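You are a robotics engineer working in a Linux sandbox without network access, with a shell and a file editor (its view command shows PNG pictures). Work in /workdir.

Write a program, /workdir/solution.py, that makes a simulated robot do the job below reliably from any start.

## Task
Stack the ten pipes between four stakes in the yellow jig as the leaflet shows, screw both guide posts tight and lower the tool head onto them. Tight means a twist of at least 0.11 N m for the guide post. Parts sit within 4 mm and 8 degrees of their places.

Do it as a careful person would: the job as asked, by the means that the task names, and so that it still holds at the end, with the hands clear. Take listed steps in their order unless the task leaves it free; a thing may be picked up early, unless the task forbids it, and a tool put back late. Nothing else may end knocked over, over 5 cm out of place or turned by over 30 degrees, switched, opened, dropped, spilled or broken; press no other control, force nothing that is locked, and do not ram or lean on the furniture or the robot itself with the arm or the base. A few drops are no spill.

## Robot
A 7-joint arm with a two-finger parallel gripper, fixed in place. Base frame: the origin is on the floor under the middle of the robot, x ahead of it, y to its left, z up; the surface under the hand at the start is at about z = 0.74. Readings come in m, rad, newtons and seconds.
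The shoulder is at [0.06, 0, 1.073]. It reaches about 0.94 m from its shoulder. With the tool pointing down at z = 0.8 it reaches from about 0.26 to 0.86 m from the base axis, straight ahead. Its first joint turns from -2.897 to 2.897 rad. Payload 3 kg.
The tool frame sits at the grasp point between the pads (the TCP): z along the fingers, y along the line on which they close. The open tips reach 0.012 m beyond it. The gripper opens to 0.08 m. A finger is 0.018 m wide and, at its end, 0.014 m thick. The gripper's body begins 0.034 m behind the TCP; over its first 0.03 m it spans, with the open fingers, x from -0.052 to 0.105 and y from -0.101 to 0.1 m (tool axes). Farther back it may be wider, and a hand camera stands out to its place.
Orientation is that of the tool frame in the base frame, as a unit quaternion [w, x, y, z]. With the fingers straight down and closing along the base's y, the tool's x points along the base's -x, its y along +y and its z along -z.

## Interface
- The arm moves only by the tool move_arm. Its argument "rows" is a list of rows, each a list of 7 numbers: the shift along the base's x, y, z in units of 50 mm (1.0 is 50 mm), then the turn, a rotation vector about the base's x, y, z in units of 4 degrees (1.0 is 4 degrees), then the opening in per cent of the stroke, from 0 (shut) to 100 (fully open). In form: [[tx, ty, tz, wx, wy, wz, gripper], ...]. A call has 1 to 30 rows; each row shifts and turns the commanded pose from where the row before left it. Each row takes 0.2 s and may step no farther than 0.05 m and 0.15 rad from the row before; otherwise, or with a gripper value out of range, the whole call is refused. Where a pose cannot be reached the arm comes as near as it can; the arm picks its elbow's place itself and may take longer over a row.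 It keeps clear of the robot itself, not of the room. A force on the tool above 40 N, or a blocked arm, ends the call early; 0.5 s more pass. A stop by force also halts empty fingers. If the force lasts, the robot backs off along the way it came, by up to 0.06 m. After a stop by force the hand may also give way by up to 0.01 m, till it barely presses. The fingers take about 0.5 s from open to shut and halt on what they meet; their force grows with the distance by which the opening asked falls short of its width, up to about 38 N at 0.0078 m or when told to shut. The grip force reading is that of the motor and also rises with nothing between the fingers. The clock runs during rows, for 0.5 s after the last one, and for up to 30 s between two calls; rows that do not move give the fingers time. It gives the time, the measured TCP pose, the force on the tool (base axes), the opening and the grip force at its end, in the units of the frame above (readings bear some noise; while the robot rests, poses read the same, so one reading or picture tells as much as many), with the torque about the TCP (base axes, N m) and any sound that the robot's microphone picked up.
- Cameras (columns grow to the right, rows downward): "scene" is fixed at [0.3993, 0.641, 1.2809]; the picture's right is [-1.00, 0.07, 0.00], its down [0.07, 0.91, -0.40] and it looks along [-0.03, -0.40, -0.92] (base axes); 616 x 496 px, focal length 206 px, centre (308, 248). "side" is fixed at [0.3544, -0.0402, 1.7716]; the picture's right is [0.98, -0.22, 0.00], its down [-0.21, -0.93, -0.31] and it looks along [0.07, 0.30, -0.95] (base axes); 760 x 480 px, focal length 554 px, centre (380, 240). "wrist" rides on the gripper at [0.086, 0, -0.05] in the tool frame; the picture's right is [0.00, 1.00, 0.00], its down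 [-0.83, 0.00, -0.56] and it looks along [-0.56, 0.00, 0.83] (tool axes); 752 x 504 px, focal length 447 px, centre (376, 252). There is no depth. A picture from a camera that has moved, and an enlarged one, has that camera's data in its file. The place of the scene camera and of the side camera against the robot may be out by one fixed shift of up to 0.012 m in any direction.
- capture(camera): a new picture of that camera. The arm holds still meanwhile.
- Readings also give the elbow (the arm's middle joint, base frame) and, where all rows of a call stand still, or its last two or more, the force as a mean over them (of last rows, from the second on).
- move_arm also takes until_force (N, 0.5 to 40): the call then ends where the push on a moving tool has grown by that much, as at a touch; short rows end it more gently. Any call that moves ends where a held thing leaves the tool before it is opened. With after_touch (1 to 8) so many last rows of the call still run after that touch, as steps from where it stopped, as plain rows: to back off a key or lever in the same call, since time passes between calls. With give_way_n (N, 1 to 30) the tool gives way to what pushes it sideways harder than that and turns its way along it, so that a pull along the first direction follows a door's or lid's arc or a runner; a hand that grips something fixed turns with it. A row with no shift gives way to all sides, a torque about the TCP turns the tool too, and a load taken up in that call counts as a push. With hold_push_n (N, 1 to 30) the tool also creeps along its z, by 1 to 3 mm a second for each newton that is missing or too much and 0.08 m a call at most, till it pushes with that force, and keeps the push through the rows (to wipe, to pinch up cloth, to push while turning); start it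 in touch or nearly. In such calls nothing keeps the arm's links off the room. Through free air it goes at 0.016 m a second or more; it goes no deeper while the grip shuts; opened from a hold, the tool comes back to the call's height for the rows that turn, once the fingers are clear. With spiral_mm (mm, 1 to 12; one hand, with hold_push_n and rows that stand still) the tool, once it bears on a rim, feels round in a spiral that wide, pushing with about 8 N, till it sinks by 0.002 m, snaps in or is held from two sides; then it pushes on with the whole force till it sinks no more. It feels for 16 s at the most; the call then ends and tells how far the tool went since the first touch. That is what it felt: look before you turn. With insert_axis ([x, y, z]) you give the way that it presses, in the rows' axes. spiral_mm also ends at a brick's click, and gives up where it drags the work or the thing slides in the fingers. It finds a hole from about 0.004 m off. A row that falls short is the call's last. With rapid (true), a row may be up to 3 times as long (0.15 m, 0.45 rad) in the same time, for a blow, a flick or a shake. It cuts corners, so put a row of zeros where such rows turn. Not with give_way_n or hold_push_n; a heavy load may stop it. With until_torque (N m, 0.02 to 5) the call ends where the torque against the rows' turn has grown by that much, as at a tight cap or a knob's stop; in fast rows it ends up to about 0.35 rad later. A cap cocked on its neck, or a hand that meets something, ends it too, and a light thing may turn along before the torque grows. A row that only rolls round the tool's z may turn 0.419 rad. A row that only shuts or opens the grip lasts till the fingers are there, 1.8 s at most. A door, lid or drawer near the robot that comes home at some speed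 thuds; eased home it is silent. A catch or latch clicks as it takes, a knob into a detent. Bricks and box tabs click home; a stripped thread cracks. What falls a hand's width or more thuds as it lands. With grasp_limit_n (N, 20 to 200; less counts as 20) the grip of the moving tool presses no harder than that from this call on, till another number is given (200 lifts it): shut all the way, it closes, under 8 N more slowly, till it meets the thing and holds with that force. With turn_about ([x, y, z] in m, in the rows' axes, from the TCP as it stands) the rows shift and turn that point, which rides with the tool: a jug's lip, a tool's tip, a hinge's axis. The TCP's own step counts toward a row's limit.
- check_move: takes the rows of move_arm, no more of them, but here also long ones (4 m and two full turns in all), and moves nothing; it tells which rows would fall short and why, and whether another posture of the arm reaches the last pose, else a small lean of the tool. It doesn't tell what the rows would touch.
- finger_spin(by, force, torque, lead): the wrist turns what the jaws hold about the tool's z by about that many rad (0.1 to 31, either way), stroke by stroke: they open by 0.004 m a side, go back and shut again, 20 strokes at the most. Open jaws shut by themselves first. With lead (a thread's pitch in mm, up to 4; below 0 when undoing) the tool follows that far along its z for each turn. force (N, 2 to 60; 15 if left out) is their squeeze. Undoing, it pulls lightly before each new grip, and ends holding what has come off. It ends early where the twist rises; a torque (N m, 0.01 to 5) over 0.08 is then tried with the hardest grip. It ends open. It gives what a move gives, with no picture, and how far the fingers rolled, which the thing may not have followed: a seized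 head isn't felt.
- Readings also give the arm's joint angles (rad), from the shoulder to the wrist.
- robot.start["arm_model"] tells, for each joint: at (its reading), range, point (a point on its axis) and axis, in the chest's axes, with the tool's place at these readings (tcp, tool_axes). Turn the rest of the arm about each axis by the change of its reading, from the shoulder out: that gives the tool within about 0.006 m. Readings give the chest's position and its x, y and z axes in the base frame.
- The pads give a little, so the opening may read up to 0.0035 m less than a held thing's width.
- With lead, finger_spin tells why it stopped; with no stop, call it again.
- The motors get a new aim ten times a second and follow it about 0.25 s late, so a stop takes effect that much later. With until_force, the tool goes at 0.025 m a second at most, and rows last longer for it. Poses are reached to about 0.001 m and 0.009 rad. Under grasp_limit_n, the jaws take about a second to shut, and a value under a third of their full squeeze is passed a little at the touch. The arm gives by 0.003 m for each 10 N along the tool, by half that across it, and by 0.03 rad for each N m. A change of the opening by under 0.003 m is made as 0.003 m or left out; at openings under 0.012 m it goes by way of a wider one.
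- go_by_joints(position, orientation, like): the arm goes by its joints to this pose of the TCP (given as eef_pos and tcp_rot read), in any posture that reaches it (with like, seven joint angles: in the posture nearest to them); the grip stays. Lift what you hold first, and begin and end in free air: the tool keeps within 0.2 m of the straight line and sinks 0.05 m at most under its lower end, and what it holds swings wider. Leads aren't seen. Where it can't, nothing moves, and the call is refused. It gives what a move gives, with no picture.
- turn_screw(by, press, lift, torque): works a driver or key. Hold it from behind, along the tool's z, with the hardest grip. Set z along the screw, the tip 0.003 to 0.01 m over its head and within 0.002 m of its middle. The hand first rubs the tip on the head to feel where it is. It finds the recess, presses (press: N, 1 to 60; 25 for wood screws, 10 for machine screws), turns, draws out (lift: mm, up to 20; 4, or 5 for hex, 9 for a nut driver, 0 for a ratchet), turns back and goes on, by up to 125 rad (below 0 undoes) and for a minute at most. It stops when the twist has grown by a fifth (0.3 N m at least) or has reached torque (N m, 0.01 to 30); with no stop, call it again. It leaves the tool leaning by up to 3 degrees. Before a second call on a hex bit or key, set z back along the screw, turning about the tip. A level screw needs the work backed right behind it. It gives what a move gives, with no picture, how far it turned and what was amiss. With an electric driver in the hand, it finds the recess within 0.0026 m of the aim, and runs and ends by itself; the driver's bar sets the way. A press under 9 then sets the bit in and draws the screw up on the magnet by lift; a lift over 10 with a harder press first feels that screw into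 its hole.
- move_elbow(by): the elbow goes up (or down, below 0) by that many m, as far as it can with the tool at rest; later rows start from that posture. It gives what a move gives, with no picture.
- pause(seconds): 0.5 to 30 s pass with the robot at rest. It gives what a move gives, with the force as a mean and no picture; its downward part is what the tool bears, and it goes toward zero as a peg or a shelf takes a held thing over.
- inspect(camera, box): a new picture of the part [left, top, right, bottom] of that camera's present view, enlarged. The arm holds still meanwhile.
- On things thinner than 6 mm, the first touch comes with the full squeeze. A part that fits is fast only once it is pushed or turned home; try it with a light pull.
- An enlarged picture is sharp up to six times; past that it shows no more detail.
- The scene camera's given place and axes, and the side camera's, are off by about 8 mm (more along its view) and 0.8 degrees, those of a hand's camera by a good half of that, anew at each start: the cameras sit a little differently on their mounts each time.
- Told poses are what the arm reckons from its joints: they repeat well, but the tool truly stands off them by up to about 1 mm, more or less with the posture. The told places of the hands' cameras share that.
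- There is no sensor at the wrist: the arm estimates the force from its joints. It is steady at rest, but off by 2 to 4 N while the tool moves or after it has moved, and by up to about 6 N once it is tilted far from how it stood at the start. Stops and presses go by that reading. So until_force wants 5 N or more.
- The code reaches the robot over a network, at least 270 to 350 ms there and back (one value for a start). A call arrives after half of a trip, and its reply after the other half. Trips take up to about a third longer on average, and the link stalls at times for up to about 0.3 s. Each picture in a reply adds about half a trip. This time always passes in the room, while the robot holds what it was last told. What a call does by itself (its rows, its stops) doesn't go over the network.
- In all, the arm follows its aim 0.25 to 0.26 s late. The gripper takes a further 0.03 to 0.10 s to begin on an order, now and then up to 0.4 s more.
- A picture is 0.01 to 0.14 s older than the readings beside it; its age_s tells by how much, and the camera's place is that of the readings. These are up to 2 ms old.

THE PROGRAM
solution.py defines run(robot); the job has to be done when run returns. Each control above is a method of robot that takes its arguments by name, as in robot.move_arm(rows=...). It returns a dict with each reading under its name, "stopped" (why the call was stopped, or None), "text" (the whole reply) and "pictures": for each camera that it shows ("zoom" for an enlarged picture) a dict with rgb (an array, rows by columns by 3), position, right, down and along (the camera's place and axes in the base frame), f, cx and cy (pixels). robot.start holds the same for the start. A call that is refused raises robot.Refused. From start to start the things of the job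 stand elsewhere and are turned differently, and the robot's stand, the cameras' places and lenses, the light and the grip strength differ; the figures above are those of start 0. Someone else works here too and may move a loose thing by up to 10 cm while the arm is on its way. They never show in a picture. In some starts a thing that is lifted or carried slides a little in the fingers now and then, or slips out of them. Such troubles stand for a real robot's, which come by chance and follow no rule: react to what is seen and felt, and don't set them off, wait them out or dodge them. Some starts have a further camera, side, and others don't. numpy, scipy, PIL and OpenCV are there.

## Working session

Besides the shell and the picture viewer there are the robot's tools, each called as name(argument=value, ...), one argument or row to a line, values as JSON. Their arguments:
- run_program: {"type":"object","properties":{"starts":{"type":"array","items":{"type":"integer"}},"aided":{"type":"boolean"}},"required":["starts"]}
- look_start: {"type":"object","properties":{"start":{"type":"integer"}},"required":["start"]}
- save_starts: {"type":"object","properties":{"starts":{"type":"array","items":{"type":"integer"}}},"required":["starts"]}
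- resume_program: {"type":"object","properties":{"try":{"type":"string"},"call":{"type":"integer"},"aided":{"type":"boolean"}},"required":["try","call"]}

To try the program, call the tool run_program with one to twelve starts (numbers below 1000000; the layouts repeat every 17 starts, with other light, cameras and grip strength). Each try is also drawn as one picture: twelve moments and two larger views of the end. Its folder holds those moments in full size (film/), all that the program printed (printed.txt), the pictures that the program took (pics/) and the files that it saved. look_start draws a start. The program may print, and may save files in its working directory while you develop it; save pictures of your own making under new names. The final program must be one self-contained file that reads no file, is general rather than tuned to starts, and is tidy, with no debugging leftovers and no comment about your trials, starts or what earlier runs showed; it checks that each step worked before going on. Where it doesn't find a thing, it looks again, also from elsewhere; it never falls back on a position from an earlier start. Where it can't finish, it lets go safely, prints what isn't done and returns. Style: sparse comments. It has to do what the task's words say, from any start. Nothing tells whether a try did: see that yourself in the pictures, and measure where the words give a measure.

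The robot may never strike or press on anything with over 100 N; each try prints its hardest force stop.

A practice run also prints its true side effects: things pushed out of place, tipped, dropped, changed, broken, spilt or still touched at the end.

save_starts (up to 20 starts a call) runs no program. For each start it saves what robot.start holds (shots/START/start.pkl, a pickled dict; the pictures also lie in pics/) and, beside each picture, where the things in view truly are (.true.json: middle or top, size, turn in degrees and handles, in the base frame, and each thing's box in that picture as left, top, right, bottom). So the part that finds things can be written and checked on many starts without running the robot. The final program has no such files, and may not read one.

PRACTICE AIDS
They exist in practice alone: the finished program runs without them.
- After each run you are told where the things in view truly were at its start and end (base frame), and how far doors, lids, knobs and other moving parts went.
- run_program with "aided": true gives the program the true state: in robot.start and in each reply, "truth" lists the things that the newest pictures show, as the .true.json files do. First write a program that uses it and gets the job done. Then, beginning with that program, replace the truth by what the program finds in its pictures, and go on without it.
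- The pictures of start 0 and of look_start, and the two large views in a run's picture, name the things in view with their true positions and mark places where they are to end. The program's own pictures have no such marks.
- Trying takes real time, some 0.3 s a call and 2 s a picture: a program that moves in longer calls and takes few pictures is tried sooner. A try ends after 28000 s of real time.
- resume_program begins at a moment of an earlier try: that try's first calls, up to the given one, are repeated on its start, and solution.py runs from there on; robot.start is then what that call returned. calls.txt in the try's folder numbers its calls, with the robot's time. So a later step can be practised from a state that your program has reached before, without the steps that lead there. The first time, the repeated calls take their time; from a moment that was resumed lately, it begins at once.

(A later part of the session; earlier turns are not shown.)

```bash
cd /workdir && cat src/a_geom.py src/b_kit.py src/c_vision.py
```

```text
"""Builds the pipe stack in the yellow jig: stakes, pipes 4-3-2-1, guide posts, tool head."""
from collections import namedtuple
from functools import lru_cache

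import cv2
import numpy as np
from scipy.sparse.csgraph import dijkstra
from scipy.spatial.transform import Rotation

X, Y, Z = np.eye(3)
DEG = np.pi / 180
TABLE = 0.74
SHOULDER = np.array([0.06, 0, 1.073])


class Trouble(Exception):
    """The job can't be finished."""


class Upset(Exception):
    """A step went wrong; the bench has to be looked over before going on."""


# ---------------------------------------------------------------- geometry

def unit(v):
    return v / np.maximum(np.linalg.norm(v, axis=-1, keepdims=True), 1e-9)


def dot(a, b):
    return np.einsum("...i,...i", a, b)


def angle(a, b):
    return np.arccos(np.clip(dot(unit(a), unit(b)), -1, 1))


def pose(shift=(0, 0, 0), turn=(0, 0, 0)):
    """4x4 poses from shifts and rotation vectors, one or many."""
    shift, turn = np.broadcast_arrays(np.asarray(shift, float), np.asarray(turn, float))
    T = np.zeros(shift.shape[:-1] + (4, 4))
    T[..., :3, :3] = Rotation.from_rotvec(turn.reshape(-1, 3).copy()).as_matrix().reshape(shift.shape + (3,))
    T[..., :3, 3], T[..., 3, 3] = shift, 1
    return T


def origin(T):
    return T[..., :3, 3]


def axis(T, k=2):
    return T[..., :3, k]


def rotated(T, v):
    return v @ np.swapaxes(T[..., :3, :3], -1, -2)


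def placed(T, points):
    return rotated(T, points) + (origin(T)[..., None, :] if T.ndim > 2 else origin(T))


def shifted(T, by):
    return pose(by) @ T


def turned(T, by, about=None):
    about = origin(T) if about is None else about
    return pose(about, by) @ pose(-about) @ T


def swing(a, b):
    """The shortest rotation vector that takes direction a to b."""
    return unit(np.cross(a, b) + 1e-7 * X) * angle(a, b)[..., None]


def turn_between(A, B):
    return Rotation.from_matrix(B[:3, :3] @ A[:3, :3].T).as_rotvec()


def steps(low, high, step):
    return np.linspace(low, high, int(np.ceil((high - low) / step - 1e-6)) + 1)


def grid(*ranges):
    return np.stack(np.meshgrid(*ranges, indexing="ij"), -1).reshape(-1, len(ranges))


# ---------------------------------------------------------------- shapes

PLAIN, YELLOW, BLUE, STEEL, BLACK, RED = range(6)
Solid = namedtuple("Solid", "centre half radius tint bore drawn")


def box(centre, size, tint=PLAIN, drawn=True):
    return Solid(np.array(centre, float), np.array(size) / 2, 0, tint, 0, drawn)


def rod(low, high, width, tint=PLAIN, at=(0, 0), bore=0, drawn=True):
    half = np.array([width, width, high - low]) / 2
    return Solid(np.array([*at, (low + high) / 2]), half, width / 2, tint, bore / 2, drawn)


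def edge_samples(solid, spacing):
    """Rows of point, tangent, the two faces' normals, outline radius and tint."""
    def along(half):
        count = max(2, round(2 * half / spacing))
        return (2 * (np.arange(count) + 0.5) / count - 1) * half

    def row(point, tangent, first, second, radius=0):
        return [*(solid.centre + point), *tangent, *first, *second, radius, solid.tint]

    half, rows = solid.half, []
    if solid.radius:
        rows += [row(z * Z, side * Z, 0 * Z, 0 * Z, solid.radius) for side in (1, -1) for z in along(half[2])]
        for a in np.arange(20) * np.pi / 10:
            out = np.cos(a) * X + np.sin(a) * Y
            for cap in (Z, -Z):
                rows.append(row(solid.radius * out + half * cap, np.cross(Z, out), cap, out))
                if solid.bore:
                    rows.append(row(solid.bore * out + half * cap, np.cross(Z, out), cap, cap))
    else:
        for run, first, second in ((X, Y, Z), (Y, Z, X), (Z, X, Y)):
            for a, b in grid((1, -1), (1, -1)):
                corner = half * (a * first + b * second)
                rows += [row(corner + s * run, run, a * first, b * second) for s in along(half @ run)]
    return rows


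class Shape:
    """A rigid thing made of boxes and of rods along its z."""

    def __init__(self, solids, spacing=0.005):
        self.solids = solids
        self.centres = np.array([s.centre for s in solids])
        self.halves = np.array([s.half for s in solids])
        self.radii = np.array([s.radius for s in solids])
        self.low, self.high = (self.centres - self.halves).min(0), (self.centres + self.halves).max(0)
        rows = np.array([r for s in solids if s.drawn for r in edge_samples(s, spacing)]).reshape(-1, 14)
        lifted = rows[:, :3] + rows[:, 12:13] * Y + 2e-4 * (rows[:, 6:9] + rows[:, 9:12])
        self.edges = rows[self.distance(lifted) > -1e-4]

    def distance(self, points):
        q = abs(points[..., None, :] - self.centres) - self.halves
        a, b, up = q[..., 0] + self.radii, q[..., 1] + self.radii, q[..., 2]
        side = np.hypot(np.maximum(a, 0), np.maximum(b, 0)) + np.minimum(np.maximum(a, b), 0) - self.radii
        return (np.hypot(np.maximum(side, 0), np.maximum(up, 0)) + np.minimum(np.maximum(side, up), 0)).min(-1)

    def surface(self, spacing):
        """Points spread over the faces."""
        points = []
        for s in self.solids:
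            block = grid(*(steps(-h, h, spacing) for h in s.half))
            block = block[(abs(block) > s.half - 1e-6).any(1)]
            if s.radius:
                block[:, :2] *= s.radius / np.maximum(np.hypot(block[:, 0], block[:, 1]), s.radius)[:, None]
            points.append(block + s.centre)
        points = np.concatenate(points)
        return points[self.distance(points) > -1e-3]

    def outline(self, T, eye, pick=slice(None)):
        """The edges at pose(s) T as an eye sees them: points, outward normals, weights, which are rims, tints."""
        rows = self.edges[pick]
        point, tangent, first, second, radius = rows[:, :3], rows[:, 3:6], rows[:, 6:9], rows[:, 9:12], rows[:, 12]
        sight = dot(np.swapaxes(T[..., :3, :3], -1, -2), (eye - origin(T))[..., None, :])[..., None, :] - point
        across = np.cross(tangent, sight)
        gap = np.maximum(np.sqrt(dot(across, across)), 0.02)
        normal = across * (np.where(dot(across, first + second) < 0, -1, 1) / gap)[..., None]
        front, back = dot(sight, first) > 0, dot(sight, second) > 0
        weight = (front | back | (radius > 0)) * gap / np.sqrt(dot(sight, sight))
        point = point + normal * (radius * (1 + (radius / gap) ** 2 / 2))[..., None]
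        return placed(T, point), rotated(T, normal), weight, (front ^ back) | (radius > 0), rows[:, 13].astype(int)


class Thing:
    def __init__(self, shape, T, kind=None):
        self.shape, self.pose, self.kind = shape, T, kind

    def reaches_into(self, low, high):
        middle = placed(self.pose, (self.shape.low + self.shape.high) / 2)
        half = abs(self.pose[:3, :3]) @ (self.shape.high - self.shape.low) / 2
        return (middle - half < high).all() and (middle + half > low).all()

    def distance(self, points, cap=0.03):
        local = placed(np.linalg.inv(self.pose), points)
        near = ((local > self.shape.low - cap) & (local < self.shape.high + cap)).all(-1)
        gap = np.full(near.shape, cap)
        gap[near] = np.minimum(self.shape.distance(local[near]), cap)
        return gap
# ---------------------------------------------------------------- the hand

DOWN = pose(turn=np.pi * Y)
SIDES = (1, -1)
HAND_BODY = Shape([
    box((0, 0, -0.045), (0.042, 0.202, 0.022)),
    box((0, 0, -0.076), (0.064, 0.202, 0.048)),
    box((-0.04, 0, -0.075), (0.024, 0.036, 0.05)),
    box((0.068, 0, -0.068), (0.074, 0.05, 0.054)),
    rod(-0.2, -0.1, 0.1)], 0.1).surface(0.01)


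@lru_cache(None)
def hand_points(opening):
    """Points on the hand in the tool frame, and the extra room that each of them wants."""
    fingers = Shape([box((0, side * (opening / 2 + thick / 2), z), (wide, thick, 0.024)) for side in SIDES
                     for wide, thick, z in ((0.018, 0.014, 0), (0.021, 0.026, -0.024))], 0.1).surface(0.006)
    return np.r_[fingers, HAND_BODY], np.repeat([0, 0.003], [len(fingers), len(HAND_BODY)])


def backed(T, by):
    return T @ pose(-np.multiply.outer(by, Z))


# ---------------------------------------------------------------- the kit

Grasp = namedtuple("Grasp", "pose width opening cost exact")


def grasps(width, alongs, pitches, cost=0.0, exact=True, gaps=(0.006,)):
    """Tool poses in a part's frame, closing along its y. Only exact ones show the part well enough to seat it."""
    made = []
    for along, pitch, depth, gap in grid(alongs, np.array(pitches) * DEG, (0, 0.004, 0.007, 0.01), gaps):
        corner = 0.012 * abs(np.sin(pitch)) + 0.009 * abs(np.cos(pitch))
        if depth == 0 or (width < 0.04 and abs(pitch) > 40 * DEG and depth < corner - 0.0043):
            T = pose((-depth * np.sign(pitch), 0, along)) @ DOWN @ pose(turn=-pitch * Y)
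            made.append(Grasp(T, width, width + 2 * gap, cost + 80 * depth + 400 * (gaps[0] - gap), exact))
    return made


def directions(step, lowest):
    """Poses whose z axes cover the sky down to that far from the zenith."""
    return pose(turn=[tilt * (np.cos(a) * X + np.sin(a) * Y) for tilt in steps(0, lowest * DEG, step * DEG)
                      for a in steps(0, 2 * np.pi, step * DEG / (np.sin(tilt) + 1e-3))[1:]])


class Kind:
    """A sort of part: how it looks, how it can lie and how it can be held."""

    def __init__(self, name, count, solids, tint, girth, sure, holds, guesses, twins, lying, slide=0.004):
        self.name, self.count, self.shape, self.tint, self.girth = name, count, Shape(solids), tint, girth
        self.sure, self.guesses, self.twins, self.lying, self.slide = sure, guesses, twins, lying, slide
        self.round = len(twins) > 2
        self.long_axis = 2 if self.round else 1
        self.wobble = np.array([5, 5, 0 if self.round else 5])
        self.reach = min(girth / 4, 0.006)
        self.skin = self.shape.surface(0.008)
        self.core = np.outer(np.linspace(self.shape.low[2], self.shape.high[2], 12)[1:-1], Z)
        self.grasps = [g for g in holds if self.shape.distance(
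            placed(backed(g.pose, steps(0, 0.03, 0.01)), hand_points(g.opening)[0])).min() > 0.0015]


SPINS = pose(turn=np.outer(np.r_[steps(-165, 180, 15), 7, -7, 22, -22, 26, -26], DEG * Z))
EITHER_END = np.r_[SPINS, pose(turn=np.pi * X) @ SPINS]
TOP_DOWN, TIGHT = (0, 6, 12, 18, 25, 32), (0.006, 0.003)


def flat(height):
    return [pose(height * Z, np.pi / 2 * Y)]


STAKE = Kind(
    "stake", 4, [rod(-0.0357, 0.0357, 0.0118, BLUE), rod(-0.0375, 0.0375, 0.008, BLUE, drawn=False)], BLUE, 0.012, 0.33,
    grasps(0.012, [0.0235], TOP_DOWN)
    + grasps(0.012, (0.028, 0.02, 0.012, 0.004), (42, 48, 55), 0.5, gaps=TIGHT)
    + grasps(0.012, (0, 0.012, 0.022, 0.031), (90, 70, -70, -90), 0.5, False, TIGHT),
    directions(12, 90), EITHER_END, flat(0.006), slide=0.02)
PIPE = Kind(
    "pipe", 10, [rod(-0.0697, 0.0697, 0.0335, STEEL, bore=0.026)], STEEL, 0.034, 0.33,
    [Grasp(pose((-0.0045, 0, along)) @ DOWN @ pose(turn=-np.pi / 2 * Y), 0.0337, 0.0337 + 2 * gap,
           60 * abs(along) + 400 * (0.006 - gap), True) for along, gap in grid((0, 0.008, -0.008, 0.02, -0.02), TIGHT)]
    + grasps(0.0337, (0.04, 0.058), (0, 25, 48, 70, 90, -90), 2, False),
    directions(12, 90), EITHER_END, flat(0.017), slide=0.035)
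POST = Kind(
    "guide post", 2, [rod(-0.1285, -0.1175, 0.01), rod(-0.1175, 0.0393, 0.0158), rod(-0.014, 0.014, 0.0236, BLACK),
                      rod(0.0393, 0.067, 0.01), rod(0.067, 0.0705, 0.005, drawn=False)], BLACK, 0.024, 0.3,
    grasps(0.016, [0.0395], TOP_DOWN)
    + grasps(0.024, [0], (55, 60, 66, 73), 0.5, gaps=TIGHT)
    + grasps(0.016, [0.036], (42, 50), 3, gaps=TIGHT)
    + grasps(0.024, [0], (90, -70, -90), 0.8, False, TIGHT)
    + grasps(0.016, (-0.03, -0.045, -0.06), (90, 72, -72, -90), 0.5, False, TIGHT),
    directions(5, 115), SPINS, flat(0.012))
HEAD_RESTS = [pose(height * Z, turn * DEG * Y) for height, turn in ((0.065, 0), (0.024, 90), (0.022, 180))]
HEAD = Kind(
    "tool head", 1, [box((0, 0, 0), (0.0443, 0.0587, 0.0424), RED), box((0, 0, -0.026), (0.0178, 0.226, 0.0074)),
                     box((0, 0, -0.0328), (0.05, 0.056, 0.004)), box((0, 0, -0.05), (0.041, 0.04, 0.03), BLACK),
                     *(rod(-0.0294, -0.0164, 0.024, at=(0, side * 0.124), bore=0.0113) for side in SIDES)],
    RED, 0.055, 0.35, grasps(0.06, [0.006], steps(-140, 140, 10), gaps=(0.01,)),
    np.array([pose(turn=yaw * DEG * Z) @ pose(turn=roll * DEG * Y) for yaw, roll in
              grid(steps(5, 360, 5), (0, 90, 180))]), pose(turn=[0 * Z, np.pi * Z]), HEAD_RESTS)
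KINDS = PIPE, STAKE, HEAD, POST

# The jig's frame: x along its plate, y away from the robot, z = 0 on top of the plate.
PLATE = 0.01
JIG = Shape([box((0, 0, -PLATE / 2), (0.2995, 0.1497, PLATE), YELLOW),
             *(rod(0, 0.0217, 0.03, at=(side * 0.124, 0), bore=0.01) for side in SIDES),
             *(rod(0, 0.0217, 0.024, YELLOW, at=at, bore=0.012) for at in grid((0.083, -0.083), (0.045, -0.045))),
             *(box((0, side * 0.045, 0.013), (0.14, 0.02, 0.026), drawn=False) for side in SIDES)], 0.008)
SOCKET = Shape([box((0, 0, 0.002), (0.04, 0.065, 0.004), drawn=False), rod(0, 0.0245, 0.024)])
CRADLE = Shape([box((side * 0.045, 0, high / 2), (wide, long, high)) for side in SIDES
                for wide, long, high in ((0.026, 0.064, 0.005), (0.021, 0.034, 0.024))], 0.1)
# ---------------------------------------------------------------- vision

PAINT = np.array([1, 0.81, 0.23], np.float32)


def ramp(value, low, high):
    return np.clip((value - low) / (high - low), 0, 1)


def tints(rgb):
    """How well each pixel matches each tint; rgb is balanced so that the jig has the colour PAINT."""
    r, g, b = np.moveaxis(rgb + 0.03, -1, 0)
    light, warm, rosy, sandy = (r + g + b) / 3, np.log(r / b), np.log(r / g), np.log(g / b)
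    purple = rosy - sandy
    return np.stack([
        np.ones_like(r),
        ramp(sandy, 0.55, 0.8) * ramp(rosy, 0.5, 0.36),
        ramp(-warm, 0.45, 0.8) * ramp(b - r, 0.15, 0.28),
        ramp(warm, -0.1, 0) * ramp(warm, 0.45, 0.3) * ramp(light, 0.7, 0.55) * (0.5 + 0.5 * ramp(purple, 0.0, 0.08)),
        ramp(light, 0.36, 0.22) * ramp(warm, 0.62, 0.45) * ramp(warm, -0.12, 0) * ramp(purple, 0.16, 0.08),
        ramp(rosy - np.maximum(sandy, 0), 0.2, 0.45)], -1)


class Camera:
    """What is learnt about a camera: the error of its mount and its gain for each colour."""

    def __init__(self):
        self.mount, self.light = np.zeros(6), np.full(3, 190, np.float32)


class View:
    def __init__(self, picture, camera, rows=None):
        self.camera, self.rgb, self.f = camera, picture["rgb"], picture["f"]
        self.centre = np.array([picture["cx"], picture["cy"]]) - 0.5
        self.size = np.array([self.rgb.shape[1], rows or self.rgb.shape[0]])
        axes = np.stack([picture["right"], picture["down"], picture["along"]], 1)
        self.told = pose(picture["position"], Rotation.from_matrix(axes).as_rotvec())
        smooth = cv2.GaussianBlur(self.rgb.astype(np.float32), (0, 0), 0.7) / camera.light
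        self.colour, self.tints = np.sqrt(smooth + 0.02), (255 * tints(smooth)).astype(np.uint8)

    @property
    def pose(self):
        return self.told @ pose(self.camera.mount[:3], self.camera.mount[3:])

    def pixels(self, points):
        local = placed(np.linalg.inv(self.pose), points)
        return local[..., :2] * self.f / np.maximum(local[..., 2:], 1e-3) + self.centre

    def shows(self, pixels, margin=2):
        return ((pixels > margin) & (pixels < self.size - 1 - margin)).all(-1)

    def on_level(self, pixels, z):
        T = self.pose
        rays = rotated(T, np.c_[(pixels - self.centre) / self.f, np.ones(len(pixels))])
        return origin(T) + rays * (z - T[2, 3]) / np.minimum(rays[:, 2:], -1e-3)

    def colours(self, pixels):
        return cv2.remap(self.colour, pixels.astype(np.float32), None, cv2.INTER_LINEAR, None, cv2.BORDER_REPLICATE)

    def matches(self, pixels, tint):
        nearest = np.clip(np.rint(pixels), 0, self.size - 1).astype(int)
        return self.tints[nearest[..., 1], nearest[..., 0], tint] / 255


def in_sight(view, thing, others):
    """Which of the thing's edge points the picture can show."""
    eye = origin(view.pose)
    points, _, weight, _, _ = thing.shape.outline(thing.pose, eye)
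    keep = (weight > 0) & view.shows(view.pixels(points))
    way = 0.003 + 0.17 * np.linspace(0, 1, 36)[:, None] ** 1.5
    lines = points[keep, None] + unit(eye - points[keep])[:, None] * way
    keep[keep] = np.min([t.distance(lines, 0.0).min(1) for t in (thing, *others)], 0) > -4e-4
    return keep


def agreement(views, shape, poses, reach, picks=None):
    """For each pose, up to 1: how well the pictures show the shape's colours, and its edges within reach."""
    total, count = 0, 8
    for view, pick in zip(views, picks or [slice(None, None, min(len(shape.edges) // 40, 7) | 1)] * len(views)):
        if not view.shows(view.pixels(origin(poses[0])), -150):
            continue
        points, normal, weight, rim, tint = shape.outline(poses, origin(view.pose), pick)
        if not len(tint):
            continue
        pixels = view.pixels(points)
        across = view.pixels(points + normal * max(reach, 1e-4)) - pixels
        across += unit(across) * np.maximum(2.5 - np.linalg.norm(across, axis=-1, keepdims=True), 0)
        along = across[..., ::-1] * (1, -1)
        over, beside = (np.tanh(np.linalg.norm(view.colours(pixels + way) - view.colours(pixels - way), axis=-1) / 0.12)
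                        for way in (across, along))
        inner, outer = view.matches(pixels - across, tint), view.matches(pixels + across, tint)
        match = np.where(rim, inner * (1 - 0.3 * outer * (tint != PLAIN)), np.maximum(inner, outer))
        weight = weight * view.shows(pixels - across)
        total = total + (weight * match * (over - 0.8 * beside + 0.15 * (tint != PLAIN))).sum(1)
        count = count + weight.sum(1)
    return total / count + np.zeros(len(poses))


def settle(views, thing, sigma, frame, widest=0.005):
    """Moves the thing, by a random search, to the pose nearby that agrees best with the pictures."""
    rng, start = np.random.default_rng(0), np.linalg.inv(frame) @ thing.pose
    mean, spread = np.zeros(6), np.diag(np.square(sigma))
    for reach in np.geomspace(widest, 0.0015, 8):
        tries = np.r_[[mean], rng.multivariate_normal(mean, spread, 160)]
        scores = agreement(views, thing.shape, frame @ pose(tries[:, :3], tries[:, 3:]) @ start, reach)
        best = tries[np.argsort(-scores)[:16]]
        mean, spread = best.mean(0), 0.3 * spread + 0.7 * np.cov(best.T)
    thing.pose = frame @ pose(mean[:3], mean[3:]) @ start


def edge_offsets(view, shape, T, reach, keep):
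    """How far outward of each edge point the picture has its edge, in pixels (or 0.5 mm, if that is more)."""
    points, normal, weight, rim, tint = shape.outline(T, origin(view.pose), keep)
    scale = np.minimum(view.f / np.linalg.norm(points - origin(view.pose), axis=1), 2000)
    s = steps(-reach - 1.5, reach + 1.5, 0.5)
    pixels = view.pixels(points[:, None] + normal[:, None] * (s / scale[:, None])[..., None])
    colour, match = view.colours(pixels), view.matches(pixels, tint[:, None])
    slope = np.linalg.norm(colour[:, 2:] - colour[:, :-2], axis=-1)
    before, at, after = slope[:, 1:-3], slope[:, 2:-2], slope[:, 3:-1]
    tinted = np.where((rim & (tint != PLAIN))[:, None], match[:, :-6] * (1 - 0.7 * match[:, 6:]), 1)
    merit = (at >= before) * (at > after) * np.sqrt(at) * (0.15 + tinted) * np.exp(-0.5 * (s[3:-3] / reach) ** 2)
    k = np.arange(len(points)), merit.argmax(1)
    offset = s[3:-3][k[1]] + 0.25 * (before[k] - after[k]) / np.minimum(before[k] - 2 * at[k] + after[k], -1e-6)
    found = (merit[k] > 0) & (at[k] > 0.02)
    weight = weight * view.shows(pixels[:, len(s) // 2]) * min(1, 30 / len(points))
    return points, normal * scale[:, None], rim, np.where(found, offset, 99.0), weight


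def align(views, thing, sigma, frame, others=(), reaches=(6, 4, 3, 2), calibrate=False):
    """Fits the thing's edges to the pictures, with calibrate the camera's mount too, and returns the agreement.

    sigma says how far it may shift along and turn about the frame's axes. Its outline may look a little thin or fat."""
    start, camera = np.linalg.inv(frame) @ thing.pose, views[0].camera
    prior = 1 / np.maximum(np.r_[sigma, np.repeat([0.006, 0.012], 3) * calibrate, 1], 1e-7) ** 2
    x, keeps = np.zeros(13), [in_sight(view, thing, others) for view in views]
    if not np.any(keeps):
        return 0.0
    for reach in reaches:
        rows = []
        for view, keep in zip(views, keeps):
            if keep.any():
                points, normal, rim, offset, weight = edge_offsets(view, thing.shape, thing.pose, reach, keep)
                own, cameras = (np.c_[normal @ F[:3, :3], np.cross(points - origin(F), normal) @ F[:3, :3]]
                                for F in (frame, view.pose))
                rows.append(np.c_[own, -cameras, rim, offset - rim * x[12], weight])
        rows = np.concatenate(rows)
        J, offset, weight, step = rows[:, :13], rows[:, 13], rows[:, 14], np.zeros(13)
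        for spread in np.geomspace(reach, max(0.7, reach / 5), 6):
            w = weight / (1 + ((offset - J @ step) / spread) ** 2) ** 2
            step = np.linalg.solve(J.T * w @ J + np.diag(prior), J.T @ (w * offset) - prior * x)
        x += step
        thing.pose = frame @ pose(x[:3], x[3:6]) @ start
        camera.mount = camera.mount + step[6:12] * calibrate
    return agreement(views, thing.shape, thing.pose[None], 0.002, keeps)[0]


def spread(shift, turn):
    return np.r_[shift * np.ones(3), turn * np.ones(3) * DEG]


def socket_of(part):
    return Thing(SOCKET, pose((*placed(part.pose, part.shape.low * Z)[:2], TABLE)))


def askew(T):
    """Parts mostly stand or lie level: this much agreement is taken off for a slant."""
    return 0.2 * abs(T[..., 2, 2]) * np.hypot(T[..., 0, 2], T[..., 1, 2])


def fit_at(views, kind, seed, others):
    """The best fit of a part of this kind about the seed point, and its agreement."""
    guesses = shifted(kind.guesses, seed)
    scores = agreement(views, kind.shape, guesses, kind.reach) - askew(guesses)
    scores[placed(guesses, kind.core)[..., 2].min(1) < TABLE - 0.03] = -1
    fits = []
    while len(fits) < 3 and all(score < kind.sure + 0.1 for score, _ in fits):
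        guess = guesses[scores.argmax()]
        scores[dot(axis(guesses, kind.long_axis), axis(guess, kind.long_axis)) > 0.95] = -1
        part, lean, hiding = Thing(kind.shape, guess, kind), 3, others
        settle(views, part, spread(np.array([kind.reach, kind.reach, kind.slide]), kind.wobble), guess, kind.reach)
        if kind is STAKE and abs(part.pose[2, 2]) > 0.94:
            # Its foot is hidden in a socket.
            part.pose = pose((*origin(part.pose)[:2], TABLE + 0.045))
            lean, hiding = 0.3, [*others, socket_of(part)]
        score = align(views, part, spread(0.004, lean), part.pose, hiding, (8, 5, 3, 2)) - askew(part.pose)
        core = placed(part.pose, kind.core)
        free = core[:, 2].min() > TABLE and all(np.mean(o.distance(core) < 0) < 0.2 for o in others if o.kind)
        fits.append((score * free, part))
    return max(fits, key=lambda fit: fit[0])


def clues(views, kind, points, known):
    """How much each point looks, in all pictures, like the middle of a part of this kind that isn't known yet."""
    total, count = np.zeros(len(points)), np.full(len(points), 0.5)
    for view in views:
        mask = view.tints[..., kind.tint].astype(np.float32) / 255
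        for thing in known:
            if thing.kind and thing.kind.round and view.shows(view.pixels(origin(thing.pose)), -150):
                cv2.fillConvexPoly(mask, cv2.convexHull(view.pixels(placed(thing.pose, thing.kind.skin)).astype(int)), 0)
        size = int(0.6 * kind.girth * view.f * -view.pose[2, 2] / (view.pose[2, 3] - TABLE - 0.04)) | 1
        middles = cv2.blur(mask, (size, size))
        middles = cv2.blur(middles, (size, size)) - 0.6 * cv2.blur(middles, (5 * size, 5 * size))
        pixels = view.pixels(points)
        shown = view.shows(pixels)
        column, row = np.rint(pixels[shown]).astype(int).T
        total[shown] += np.sqrt(np.maximum(middles[row, column], 0))
        count += shown
    return total / count * (count > 2)


def search(views, kind, wanted, frame, half, others):
    """Finds up to so many parts of a kind in a box of the bench."""
    cell = max(0.004, kind.girth / 6)
    points = placed(frame, grid(*(steps(-h, h, cell) for h in half), steps(kind.girth / 2, 0.2, cell)))
    found, votes = [], None
    for _ in range(2 * wanted + 8):
        known = [*others, *(part for _, part in found)]
        if votes is None:
            votes = clues(views, kind, points, known)
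        points, votes = points[votes > 0.25], votes[votes > 0.25]
        if not len(points) or sum(score > kind.sure + 0.05 for score, _ in found) >= wanted:
            break
        near = np.linalg.norm(points - points[votes.argmax()], axis=1) < 0.7 * kind.girth
        score, part = fit_at(views, kind, np.average(points[near], 0, votes[near] ** 4), known)
        votes[near] = 0
        if score > kind.sure:
            found.append((score, part))
            points, votes = points[votes > 0], None
    return [part for _, part in sorted(found, key=lambda fit: -fit[0])[:wanted]]


def find_jig(views):
    """The jig's rough pose, from the yellow that the pictures show at the level of its plate, or None."""
    cell = 0.005
    xs, ys = steps(-0.3, 1.0, cell), steps(-0.9, 0.9, cell)
    points = grid(xs, ys, [TABLE + PLATE])
    yellow = np.zeros(len(points), np.float32)
    for view in views:
        pixels = view.pixels(points)
        yellow = np.maximum(yellow, view.matches(pixels, YELLOW) * view.shows(pixels), dtype=np.float32)
    window, fits = grid(*[steps(-0.2, 0.2, cell)] * 2, [0]), []
    for yaw in steps(0, 177, 3) * DEG:
        beyond = (abs(rotated(pose(turn=-yaw * Z), window)) - JIG.high)[:, :2].max(1)
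        template = np.where(beyond < 0, 1, -0.5 * (beyond < 0.03)) / np.sum(beyond < 0)
        match = cv2.filter2D(yellow.reshape(len(xs), -1), -1, template.reshape(81, 81), borderType=cv2.BORDER_CONSTANT)
        fits.append((match.max(), pose(points[match.argmax()], yaw * Z)))
    score, T = max(fits, key=lambda fit: fit[0])
    if score > 0.25:
        return T if axis(T, 1) @ origin(T) > 0 else T @ pose(turn=np.pi * Z)
    return None
```

```bash
cd /workdir && cat src/d_arm.py src/e_plan.py
```

```text
# ---------------------------------------------------------------- the arm

UPPER_ARM, FOREARM, LONGEST_SPAN = 0.3266, 0.3928, 0.712
MIDDLE_YAW = 45 * DEG


def wrist_of(T):
    """For tool poses: the way from the shoulder to the wrist, and the level direction in which the arm reaches."""
    flange = origin(T) - 0.207 * axis(T) - SHOULDER
    out = unit(flange * (1, 1, 0))
    return flange + 0.088 * unit(np.cross(np.cross(Z, out), axis(T))), out


def polar(T):
    """Tool poses as radius, bearing, height, tilt about x and y, and yaw from the middle of the last joint's range."""
    x, y, z = np.moveaxis(origin(T) - SHOULDER * X, -1, 0)
    bearing, tilt = np.arctan2(y, x), swing(-Z, axis(T))
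    back = -axis(pose(turn=-tilt) @ T, 0)
    yaw = (np.arctan2(back[..., 1], back[..., 0]) - bearing - MIDDLE_YAW + np.pi) % (2 * np.pi) - np.pi
    return np.stack([np.hypot(x, y), bearing, z, tilt[..., 0], tilt[..., 1], yaw], -1)


def cartesian(q):
    radius, bearing, z, tilt_x, tilt_y, yaw = q.T
    point = np.c_[radius * np.cos(bearing), radius * np.sin(bearing), z] + SHOULDER * X
    return pose(point, np.c_[tilt_x, tilt_y, 0 * z]) @ pose(turn=np.outer(yaw + bearing + MIDDLE_YAW, Z)) @ DOWN


def strain(T):
    """How awkward tool poses are for the arm; infinite where they are out of its reach."""
    (wrist, out), q = wrist_of(T), polar(T)
    span, tilt, yaw = np.linalg.norm(wrist, axis=-1), np.hypot(q[..., 3], q[..., 4]), abs(q[..., 5])
    dip = np.arccos(np.clip((FOREARM ** 2 + span ** 2 - UPPER_ARM ** 2) / (2 * FOREARM * span), -1, 1))
    bend = np.arcsin(wrist[..., 2] / span) - dip + 78 * DEG - np.arctan2(dot(axis(T), out), -T[..., 2, 2])
    cost = 1.5 * tilt ** 2 + 0.05 * yaw ** 2 + 0.6 * ramp(span, 0.68, LONGEST_SPAN) ** 2 + 5 * ramp(-bend, 0.15, 0.9)
    return np.where((span > LONGEST_SPAN) | (span < 0.27) | (yaw > 150 * DEG) | (tilt > 95 * DEG), np.inf, cost)


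def eased(count):
    return (1 - np.cos(np.linspace(0, np.pi, int(np.ceil(count * np.pi / 2)) + 1)[1:, None])) / 2


def way(start, goal, height):
    """Three runs of poses: up to a height, across, and down to the goal; drawn in where the arm is too short."""
    corners, legs = polar(np.array([start, start, goal, goal])), []
    corners[1:3, 2] = height
    for a, b in zip(corners, corners[1:]):
        d = b - a
        length, turn = np.linalg.norm(d[:3] * (1, max(a[0], b[0]), 1)), np.linalg.norm([d[3], d[4], d[1] + d[5]])
        poses = cartesian(a + d * eased(max(length / 0.04, turn / 0.12, 0.1)))
        wrist, out = wrist_of(poses)
        excess = np.maximum(np.linalg.norm(wrist, axis=1, keepdims=True) - LONGEST_SPAN, 0)
        legs.append(shifted(poses, -1.1 * excess * out))
    return legs


class Arm:
    def __init__(self, robot):
        self.robot, self.reading, self.opening = robot, robot.start, 0.08
        self.aim, self.camera = self.pose, Camera()

    @property
    def pose(self):
        return pose(self.reading["eef_pos"], Rotation.from_quat(np.roll(self.reading["tcp_rot"], -1)).as_rotvec())

    def look(self):
        return View(self.robot.capture(camera="wrist")["pictures"]["wrist"], self.camera, rows=380)

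    def rows(self, poses):
        return [[*np.r_[(origin(b) - origin(a)) / 0.05, turn_between(a, b) / (4 * DEG)].tolist(),
                 min(self.opening / 0.0008, 100)] for a, b in zip([self.aim, *poses], poses)]

    def reaches(self, poses):
        """Whether the robot says that it can pass through these poses."""
        try:
            return "fall short" not in self.robot.check_move(rows=self.rows(poses))["text"]
        except self.robot.Refused:
            return False

    def order(self, control, **arguments):
        """Runs a control after which the arm stays wherever it ends; returns why it was stopped."""
        self.reading = getattr(self.robot, control)(**arguments)
        self.aim = self.pose
        return self.reading["stopped"]

    def run(self, poses, **guard):
        """One call through a few poses; returns whether it came to the last."""
        stopped = self.order("move_arm", rows=self.rows(poses), **guard)
        if stopped and (not guard or "left the tool" in stopped):
            raise Upset(stopped)
        shift, turn = origin(poses[-1]) - origin(self.aim), turn_between(self.aim, poses[-1])
        if stopped or np.linalg.norm(shift) > 0.004 or np.linalg.norm(turn) > 0.025:
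            return False
        self.aim = shifted(turned(self.aim, 0.8 * turn), 0.8 * shift)
        return True

    def line(self, goal, step):
        shift, turn = origin(goal) - origin(self.aim), turn_between(self.aim, goal)
        parts = eased(max(np.linalg.norm(shift) / step, np.linalg.norm(turn) / 0.12, 0.1))
        return [shifted(turned(self.aim, part * turn), part * shift) for part in parts]

    def follow(self, poses):
        for some in np.array_split(poses, 1 + len(poses) // 30):
            if not self.run(some):
                near = np.linalg.norm(origin(some[-1]) - origin(self.aim)) < 0.1
                if not (near and self.run(self.line(some[-1], 0.03)[:30])):
                    raise Upset("the arm fell short")

    def move(self, goal, step=0.03):
        self.follow(self.line(goal, step))

    def feel(self, goal):
        """Goes straight and slowly till the goal or a touch; returns how far short it ended."""
        self.run(self.line(goal, 0.03), until_force=7.5)
        return np.linalg.norm(origin(goal) - origin(self.pose))

    def grip(self, opening):
        self.opening, aim = opening, self.aim
        if not self.order("move_arm", rows=self.rows([aim])):
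            self.aim = aim
        return self.reading["width"]

    def wiggle_down(self, radius):
        self.order("move_arm", rows=self.rows([self.aim] * 5), hold_push_n=9, spiral_mm=radius, insert_axis=[0, 0, -1])

    def unwind(self):
        """Takes the arm, in free air, back to its plain posture if it has left that."""
        joints = self.reading["joint angles"]
        if abs(joints[2]) > 0.7 or abs(joints[4]) > 1.3:
            _, bearing, _, _, _, yaw = polar(self.pose)
            plain = [bearing, 0, 0, 2.1, 0, 1.1, -yaw - MIDDLE_YAW]
            try:
                self.order("go_by_joints", position=list(self.reading["eef_pos"]),
                           orientation=list(self.reading["tcp_rot"]), like=[float(a) for a in plain])
            except self.robot.Refused:
                self.order("move_elbow", by=0.3)
# ---------------------------------------------------------------- planning

HOVER = 0.08
Hold = namedtuple("Hold", "grasp source start spot goal")


def squared(T):
    """The pose turned about its z so that its x points down, or ahead if it stands."""
    x, y, _ = rotated(T[:3, :3].T, X if abs(T[2, 2]) > 0.9 else -Z)
    return T @ pose(turn=np.arctan2(y, x) * Z)


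class Spot:
    """A pose in which a part is taken or let go, depth deep in a socket or on a pin, and the pose it then rests in.

    At a snug spot there is just room for the hand, in the poses given by twins, among the parts already seated."""

    def __init__(self, kind, T, depth=0.0, rest=None, snug=False, touch=True):
        if kind.round and not snug:
            T = squared(T)
        self.kind, self.pose, self.depth, self.snug, self.touch = kind, T, depth, snug, touch
        self.rest = T if rest is None else rest
        self.twins = pose(turn=[0 * X, np.pi * X]) if snug else kind.twins
        self.body = Thing(kind.shape, self.rest, kind)
        self.part = None

    def holds(self, part):
        off = origin(part.pose) - origin(self.rest)
        k = self.kind.long_axis
        return (part.kind is self.kind and np.linalg.norm(off[:2]) < 0.006 and abs(off[2]) < 0.007
                and abs(axis(part.pose, k) @ axis(self.rest, k)) > 0.99
                and (part.kind is not HEAD or part.pose[2, 2] > 0.99))


def gaps(points, things, room=0.0, cap=0.03):
    """The least distance from the points to the table, and to each thing near them."""
    low, high = points.reshape(-1, 3).min(0) - cap, points.reshape(-1, 3).max(0) + cap
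    near = [thing for thing in things if thing.reaches_into(low, high)]
    return np.array([(d - room).min() for d in (points[..., 2] - TABLE, *(t.distance(points, cap) for t in near))])


class Stop:
    """All ways for the hand to be at a spot, by grasp and twin, with costs that are worked out when needed."""

    def __init__(self, spot, things, arriving=True):
        self.spot, self.things, self.grasps = spot, things, spot.kind.grasps
        self.tools = (spot.pose @ spot.twins)[None] @ np.array([grasp.pose for grasp in self.grasps])[:, None]
        self.costs = strain(self.tools)
        palm = placed(self.tools, grid((0.021, -0.021), (0.101, -0.101), [-0.034]))
        self.costs[palm[..., 2].min(-1) < TABLE] = np.inf
        if arriving and (spot.depth or spot.snug):
            self.costs[[not grasp.exact for grasp in self.grasps]] = np.inf
        self.checked = ~np.isfinite(self.costs)

    def crowding(self, grasp, tool):
        points, room = hand_points(grasp.opening)
        raised = shifted(tool, np.outer((0.5, 1), (self.spot.depth + 0.02) * Z))
        around = np.r_[[tool], backed(tool, steps(0.015, HOVER, 0.02)), raised]
        if gaps(placed(tool, points), self.things, room, 0.005).min() < 0.0005 or np.isinf(strain(around)).any():
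            return np.inf
        table, *others = near = gaps(placed(around, points), self.things, room, 0.012)
        return np.inf if near.min() < 0.0005 else ramp(table, 0.003, 0) + 3 * np.sum(ramp(np.array(others), 0.008, 0) ** 2)

    def settle(self, g):
        """Finds the best twin for a grasp; returns whether that was known already."""
        known = True
        while not self.checked[g, t := self.costs[g].argmin()]:
            self.costs[g, t] += self.crowding(self.grasps[g], self.tools[g, t])
            self.checked[g, t], known = True, False
        return known

    def best(self, g):
        t = self.costs[g].argmin()
        return self.spot.pose @ self.spot.twins[t], self.tools[g, t]

    def rule_out(self, tool):
        alike = (angle(axis(self.tools), axis(tool)) < 5 * DEG) & (angle(axis(self.tools, 0), axis(tool, 0)) < 20 * DEG)
        self.costs[alike], self.checked[alike] = np.inf, True


def cheapest(stops, goals):
    """The first hop, as stop and grasp, on the cheapest way from stop 0 to one of the last so many stops."""
    grasp_costs = np.array([grasp.cost for grasp in stops[0].grasps]) + 4
    places = np.array([origin(stop.spot.pose) for stop in stops])
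    distances = np.linalg.norm(places[:, None] - places, axis=-1)
    ends = np.array([stop.costs.min(1) for stop in stops])
    for _ in range(1500):
        hops = ends[:, None] + (ends + grasp_costs)
        totals, before = dijkstra(hops.min(2) + distances, indices=0, return_predecessors=True)
        last = len(stops) - goals + totals[-goals:].argmin()
        if totals[last] > 45:
            break
        known = True
        while last:
            pair = before[last], last
            g, last = hops[pair].argmin(), pair[0]
            for k in pair:
                known &= stops[k].settle(g)
                ends[k, g] = stops[k].costs[g].min()
        if known:
            return stops[pair[1]], g
    return None


class Bench:
    """What is known to be on the bench. Its frame is the jig's, on the table."""

    def __init__(self, jig):
        self.jig, self.frame = jig, jig.pose @ pose(-PLATE * Z)
        leaflet = pose((0, 0.163, 0), -30 * DEG * X) @ pose((0, 0.05, 0.16))
        self.fixtures = [jig, Thing(Shape([box(0 * Z, (0.8, 0.1, 0.32))], 1), self.frame @ leaflet),
                         Thing(Shape([box((0, 0.44, 0.1), (1.6, 0.4, 0.2)), box((-0.8, 0, 0.1), (0.38, 0.8, 0.2))], 1),
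                               self.frame)]
        self.parts, self.homes, self.seats = [], [], list(self.plan())

    def plan(self):
        """The seats in the leaflet's order."""
        on_jig = self.jig.pose
        for y, x in grid((0.045, -0.045), (0.083, -0.083)):
            yield Spot(STAKE, on_jig @ pose((x, y, 0.039)), depth=0.0205)
        lying = pose(turn=-np.pi / 2 * X) @ pose(turn=np.pi / 2 * Z)
        for row, count in enumerate((4, 3, 2, 1)):
            for k in range(count):
                rest = np.array([((count - 1) / 2 - k) * 0.0387, 0, 0.04 + 0.0276 * row])
                # The fingers don't fit between two pipes: one is set down a little aside and rolls home,
                # and the last of a row is let go just over its place from a hand that leans outward.
                last = k > 0 and k == count - 1 and row == 0
                aside = (0, 0, 0.0085) if last else (-0.012, 0, 0.0053 if row else 0.0073) if k else (0, 0, 0)
                yield Spot(PIPE, on_jig @ pose(rest + aside, -27 * DEG * Y * last) @ lying,
                           rest=on_jig @ pose(rest) @ lying, snug=True, touch=not last)
        for x in (-0.124, 0.124):
            yield Spot(POST, on_jig @ pose((x, 0, 0.145)), depth=0.0055, rest=on_jig @ pose((x, 0, 0.1425)))
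        yield Spot(HEAD, on_jig @ pose((0, 0, 0.2115), np.pi / 2 * Z), depth=0.029)

    def point(self, x, y, height=0.0):
        return placed(self.frame, np.array([x, y, height]))

    def things(self, *but):
        return [thing for thing in self.fixtures + self.parts if thing not in but]

    def seated(self):
        return [seat.part for seat in self.seats if seat.part]

    def loose(self):
        return [part for part in self.parts if part not in self.seated()]

    def missing(self, kind):
        return kind.count - sum(part.kind is kind for part in self.parts)

    def on_table(self, part):
        T = self.frame.copy()
        T[:2, 3] = placed(part.pose, part.shape.low * Z * (part.kind is not PIPE))[:2]
        return T

    def note_holders(self):
        """Adds the racks and sockets under the parts as they were laid out."""
        for part in self.parts:
            if part.kind is PIPE and part.pose[2, 3] > TABLE + 0.025:
                self.fixtures.append(Thing(CRADLE, self.on_table(part)))
            elif part.kind in (STAKE, POST) and abs(part.pose[2, 2]) > 0.98:
                self.fixtures.append(Thing(SOCKET, self.on_table(part)))
                self.homes.append(Spot(part.kind, part.pose, depth=0.018 if part.kind is STAKE else 0.0105))

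    def match(self):
        """Settles which parts are in their seats."""
        for seat in self.seats:
            seat.part = next((part for part in self.parts if seat.holds(part)), None)

    def in_the_way(self, part):
        return gaps(placed(part.pose, part.kind.skin), [seat.body for seat in self.seats])[1:].min(initial=1) < 0.008

    def covered(self, part):
        above = placed(shifted(part.pose, np.outer((0.01, 0.02, 0.035), Z)), part.kind.skin)
        return gaps(above, [other for other in self.parts if other is not part]).min() < -0.002

    def rests(self, part, poses):
        """Free spots for the part: its kind's empty sockets, and the table between the fixtures."""
        kind, others = part.kind, [other for other in self.parts if other is not part]
        spots = [home for home in self.homes if home.kind is kind and not home.holds(part)
                 and gaps(placed(home.pose, kind.skin), others).min() > 0.004]
        keep_off, free = self.things(part) + [seat.body for seat in self.seats], []
        for x, y, yaw in grid(steps(-0.5, 0.48, 0.035), steps(-0.155, 0.125, 0.04), steps(0, 270, 90) * DEG):
            for lying in poses:
                T = self.frame @ pose((x, y, 0), yaw * Z) @ lying
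                skin = placed(T, kind.skin[::2])
                if (abs(placed(np.linalg.inv(self.frame), skin)[:, :2]) < (0.52, 0.19)).all():
                    free.append((gaps(skin, keep_off, cap=0.06)[1:].min(initial=0.06), T))
        for room, T in sorted(free, key=lambda f: -f[0]):
            if room > 0.015 and not any(np.linalg.norm(origin(T) - origin(spot.pose)) < 0.08 and
                                        np.linalg.norm(turn_between(T, spot.pose)) < 0.1 for spot in spots):
                spots.append(Spot(kind, T))
        return spots

    def stop(self, part, spot, arriving=True):
        beside = [self.jig, *self.seated()] if spot.snug else []
        return Stop(spot, self.things(part, *beside), arriving)
```

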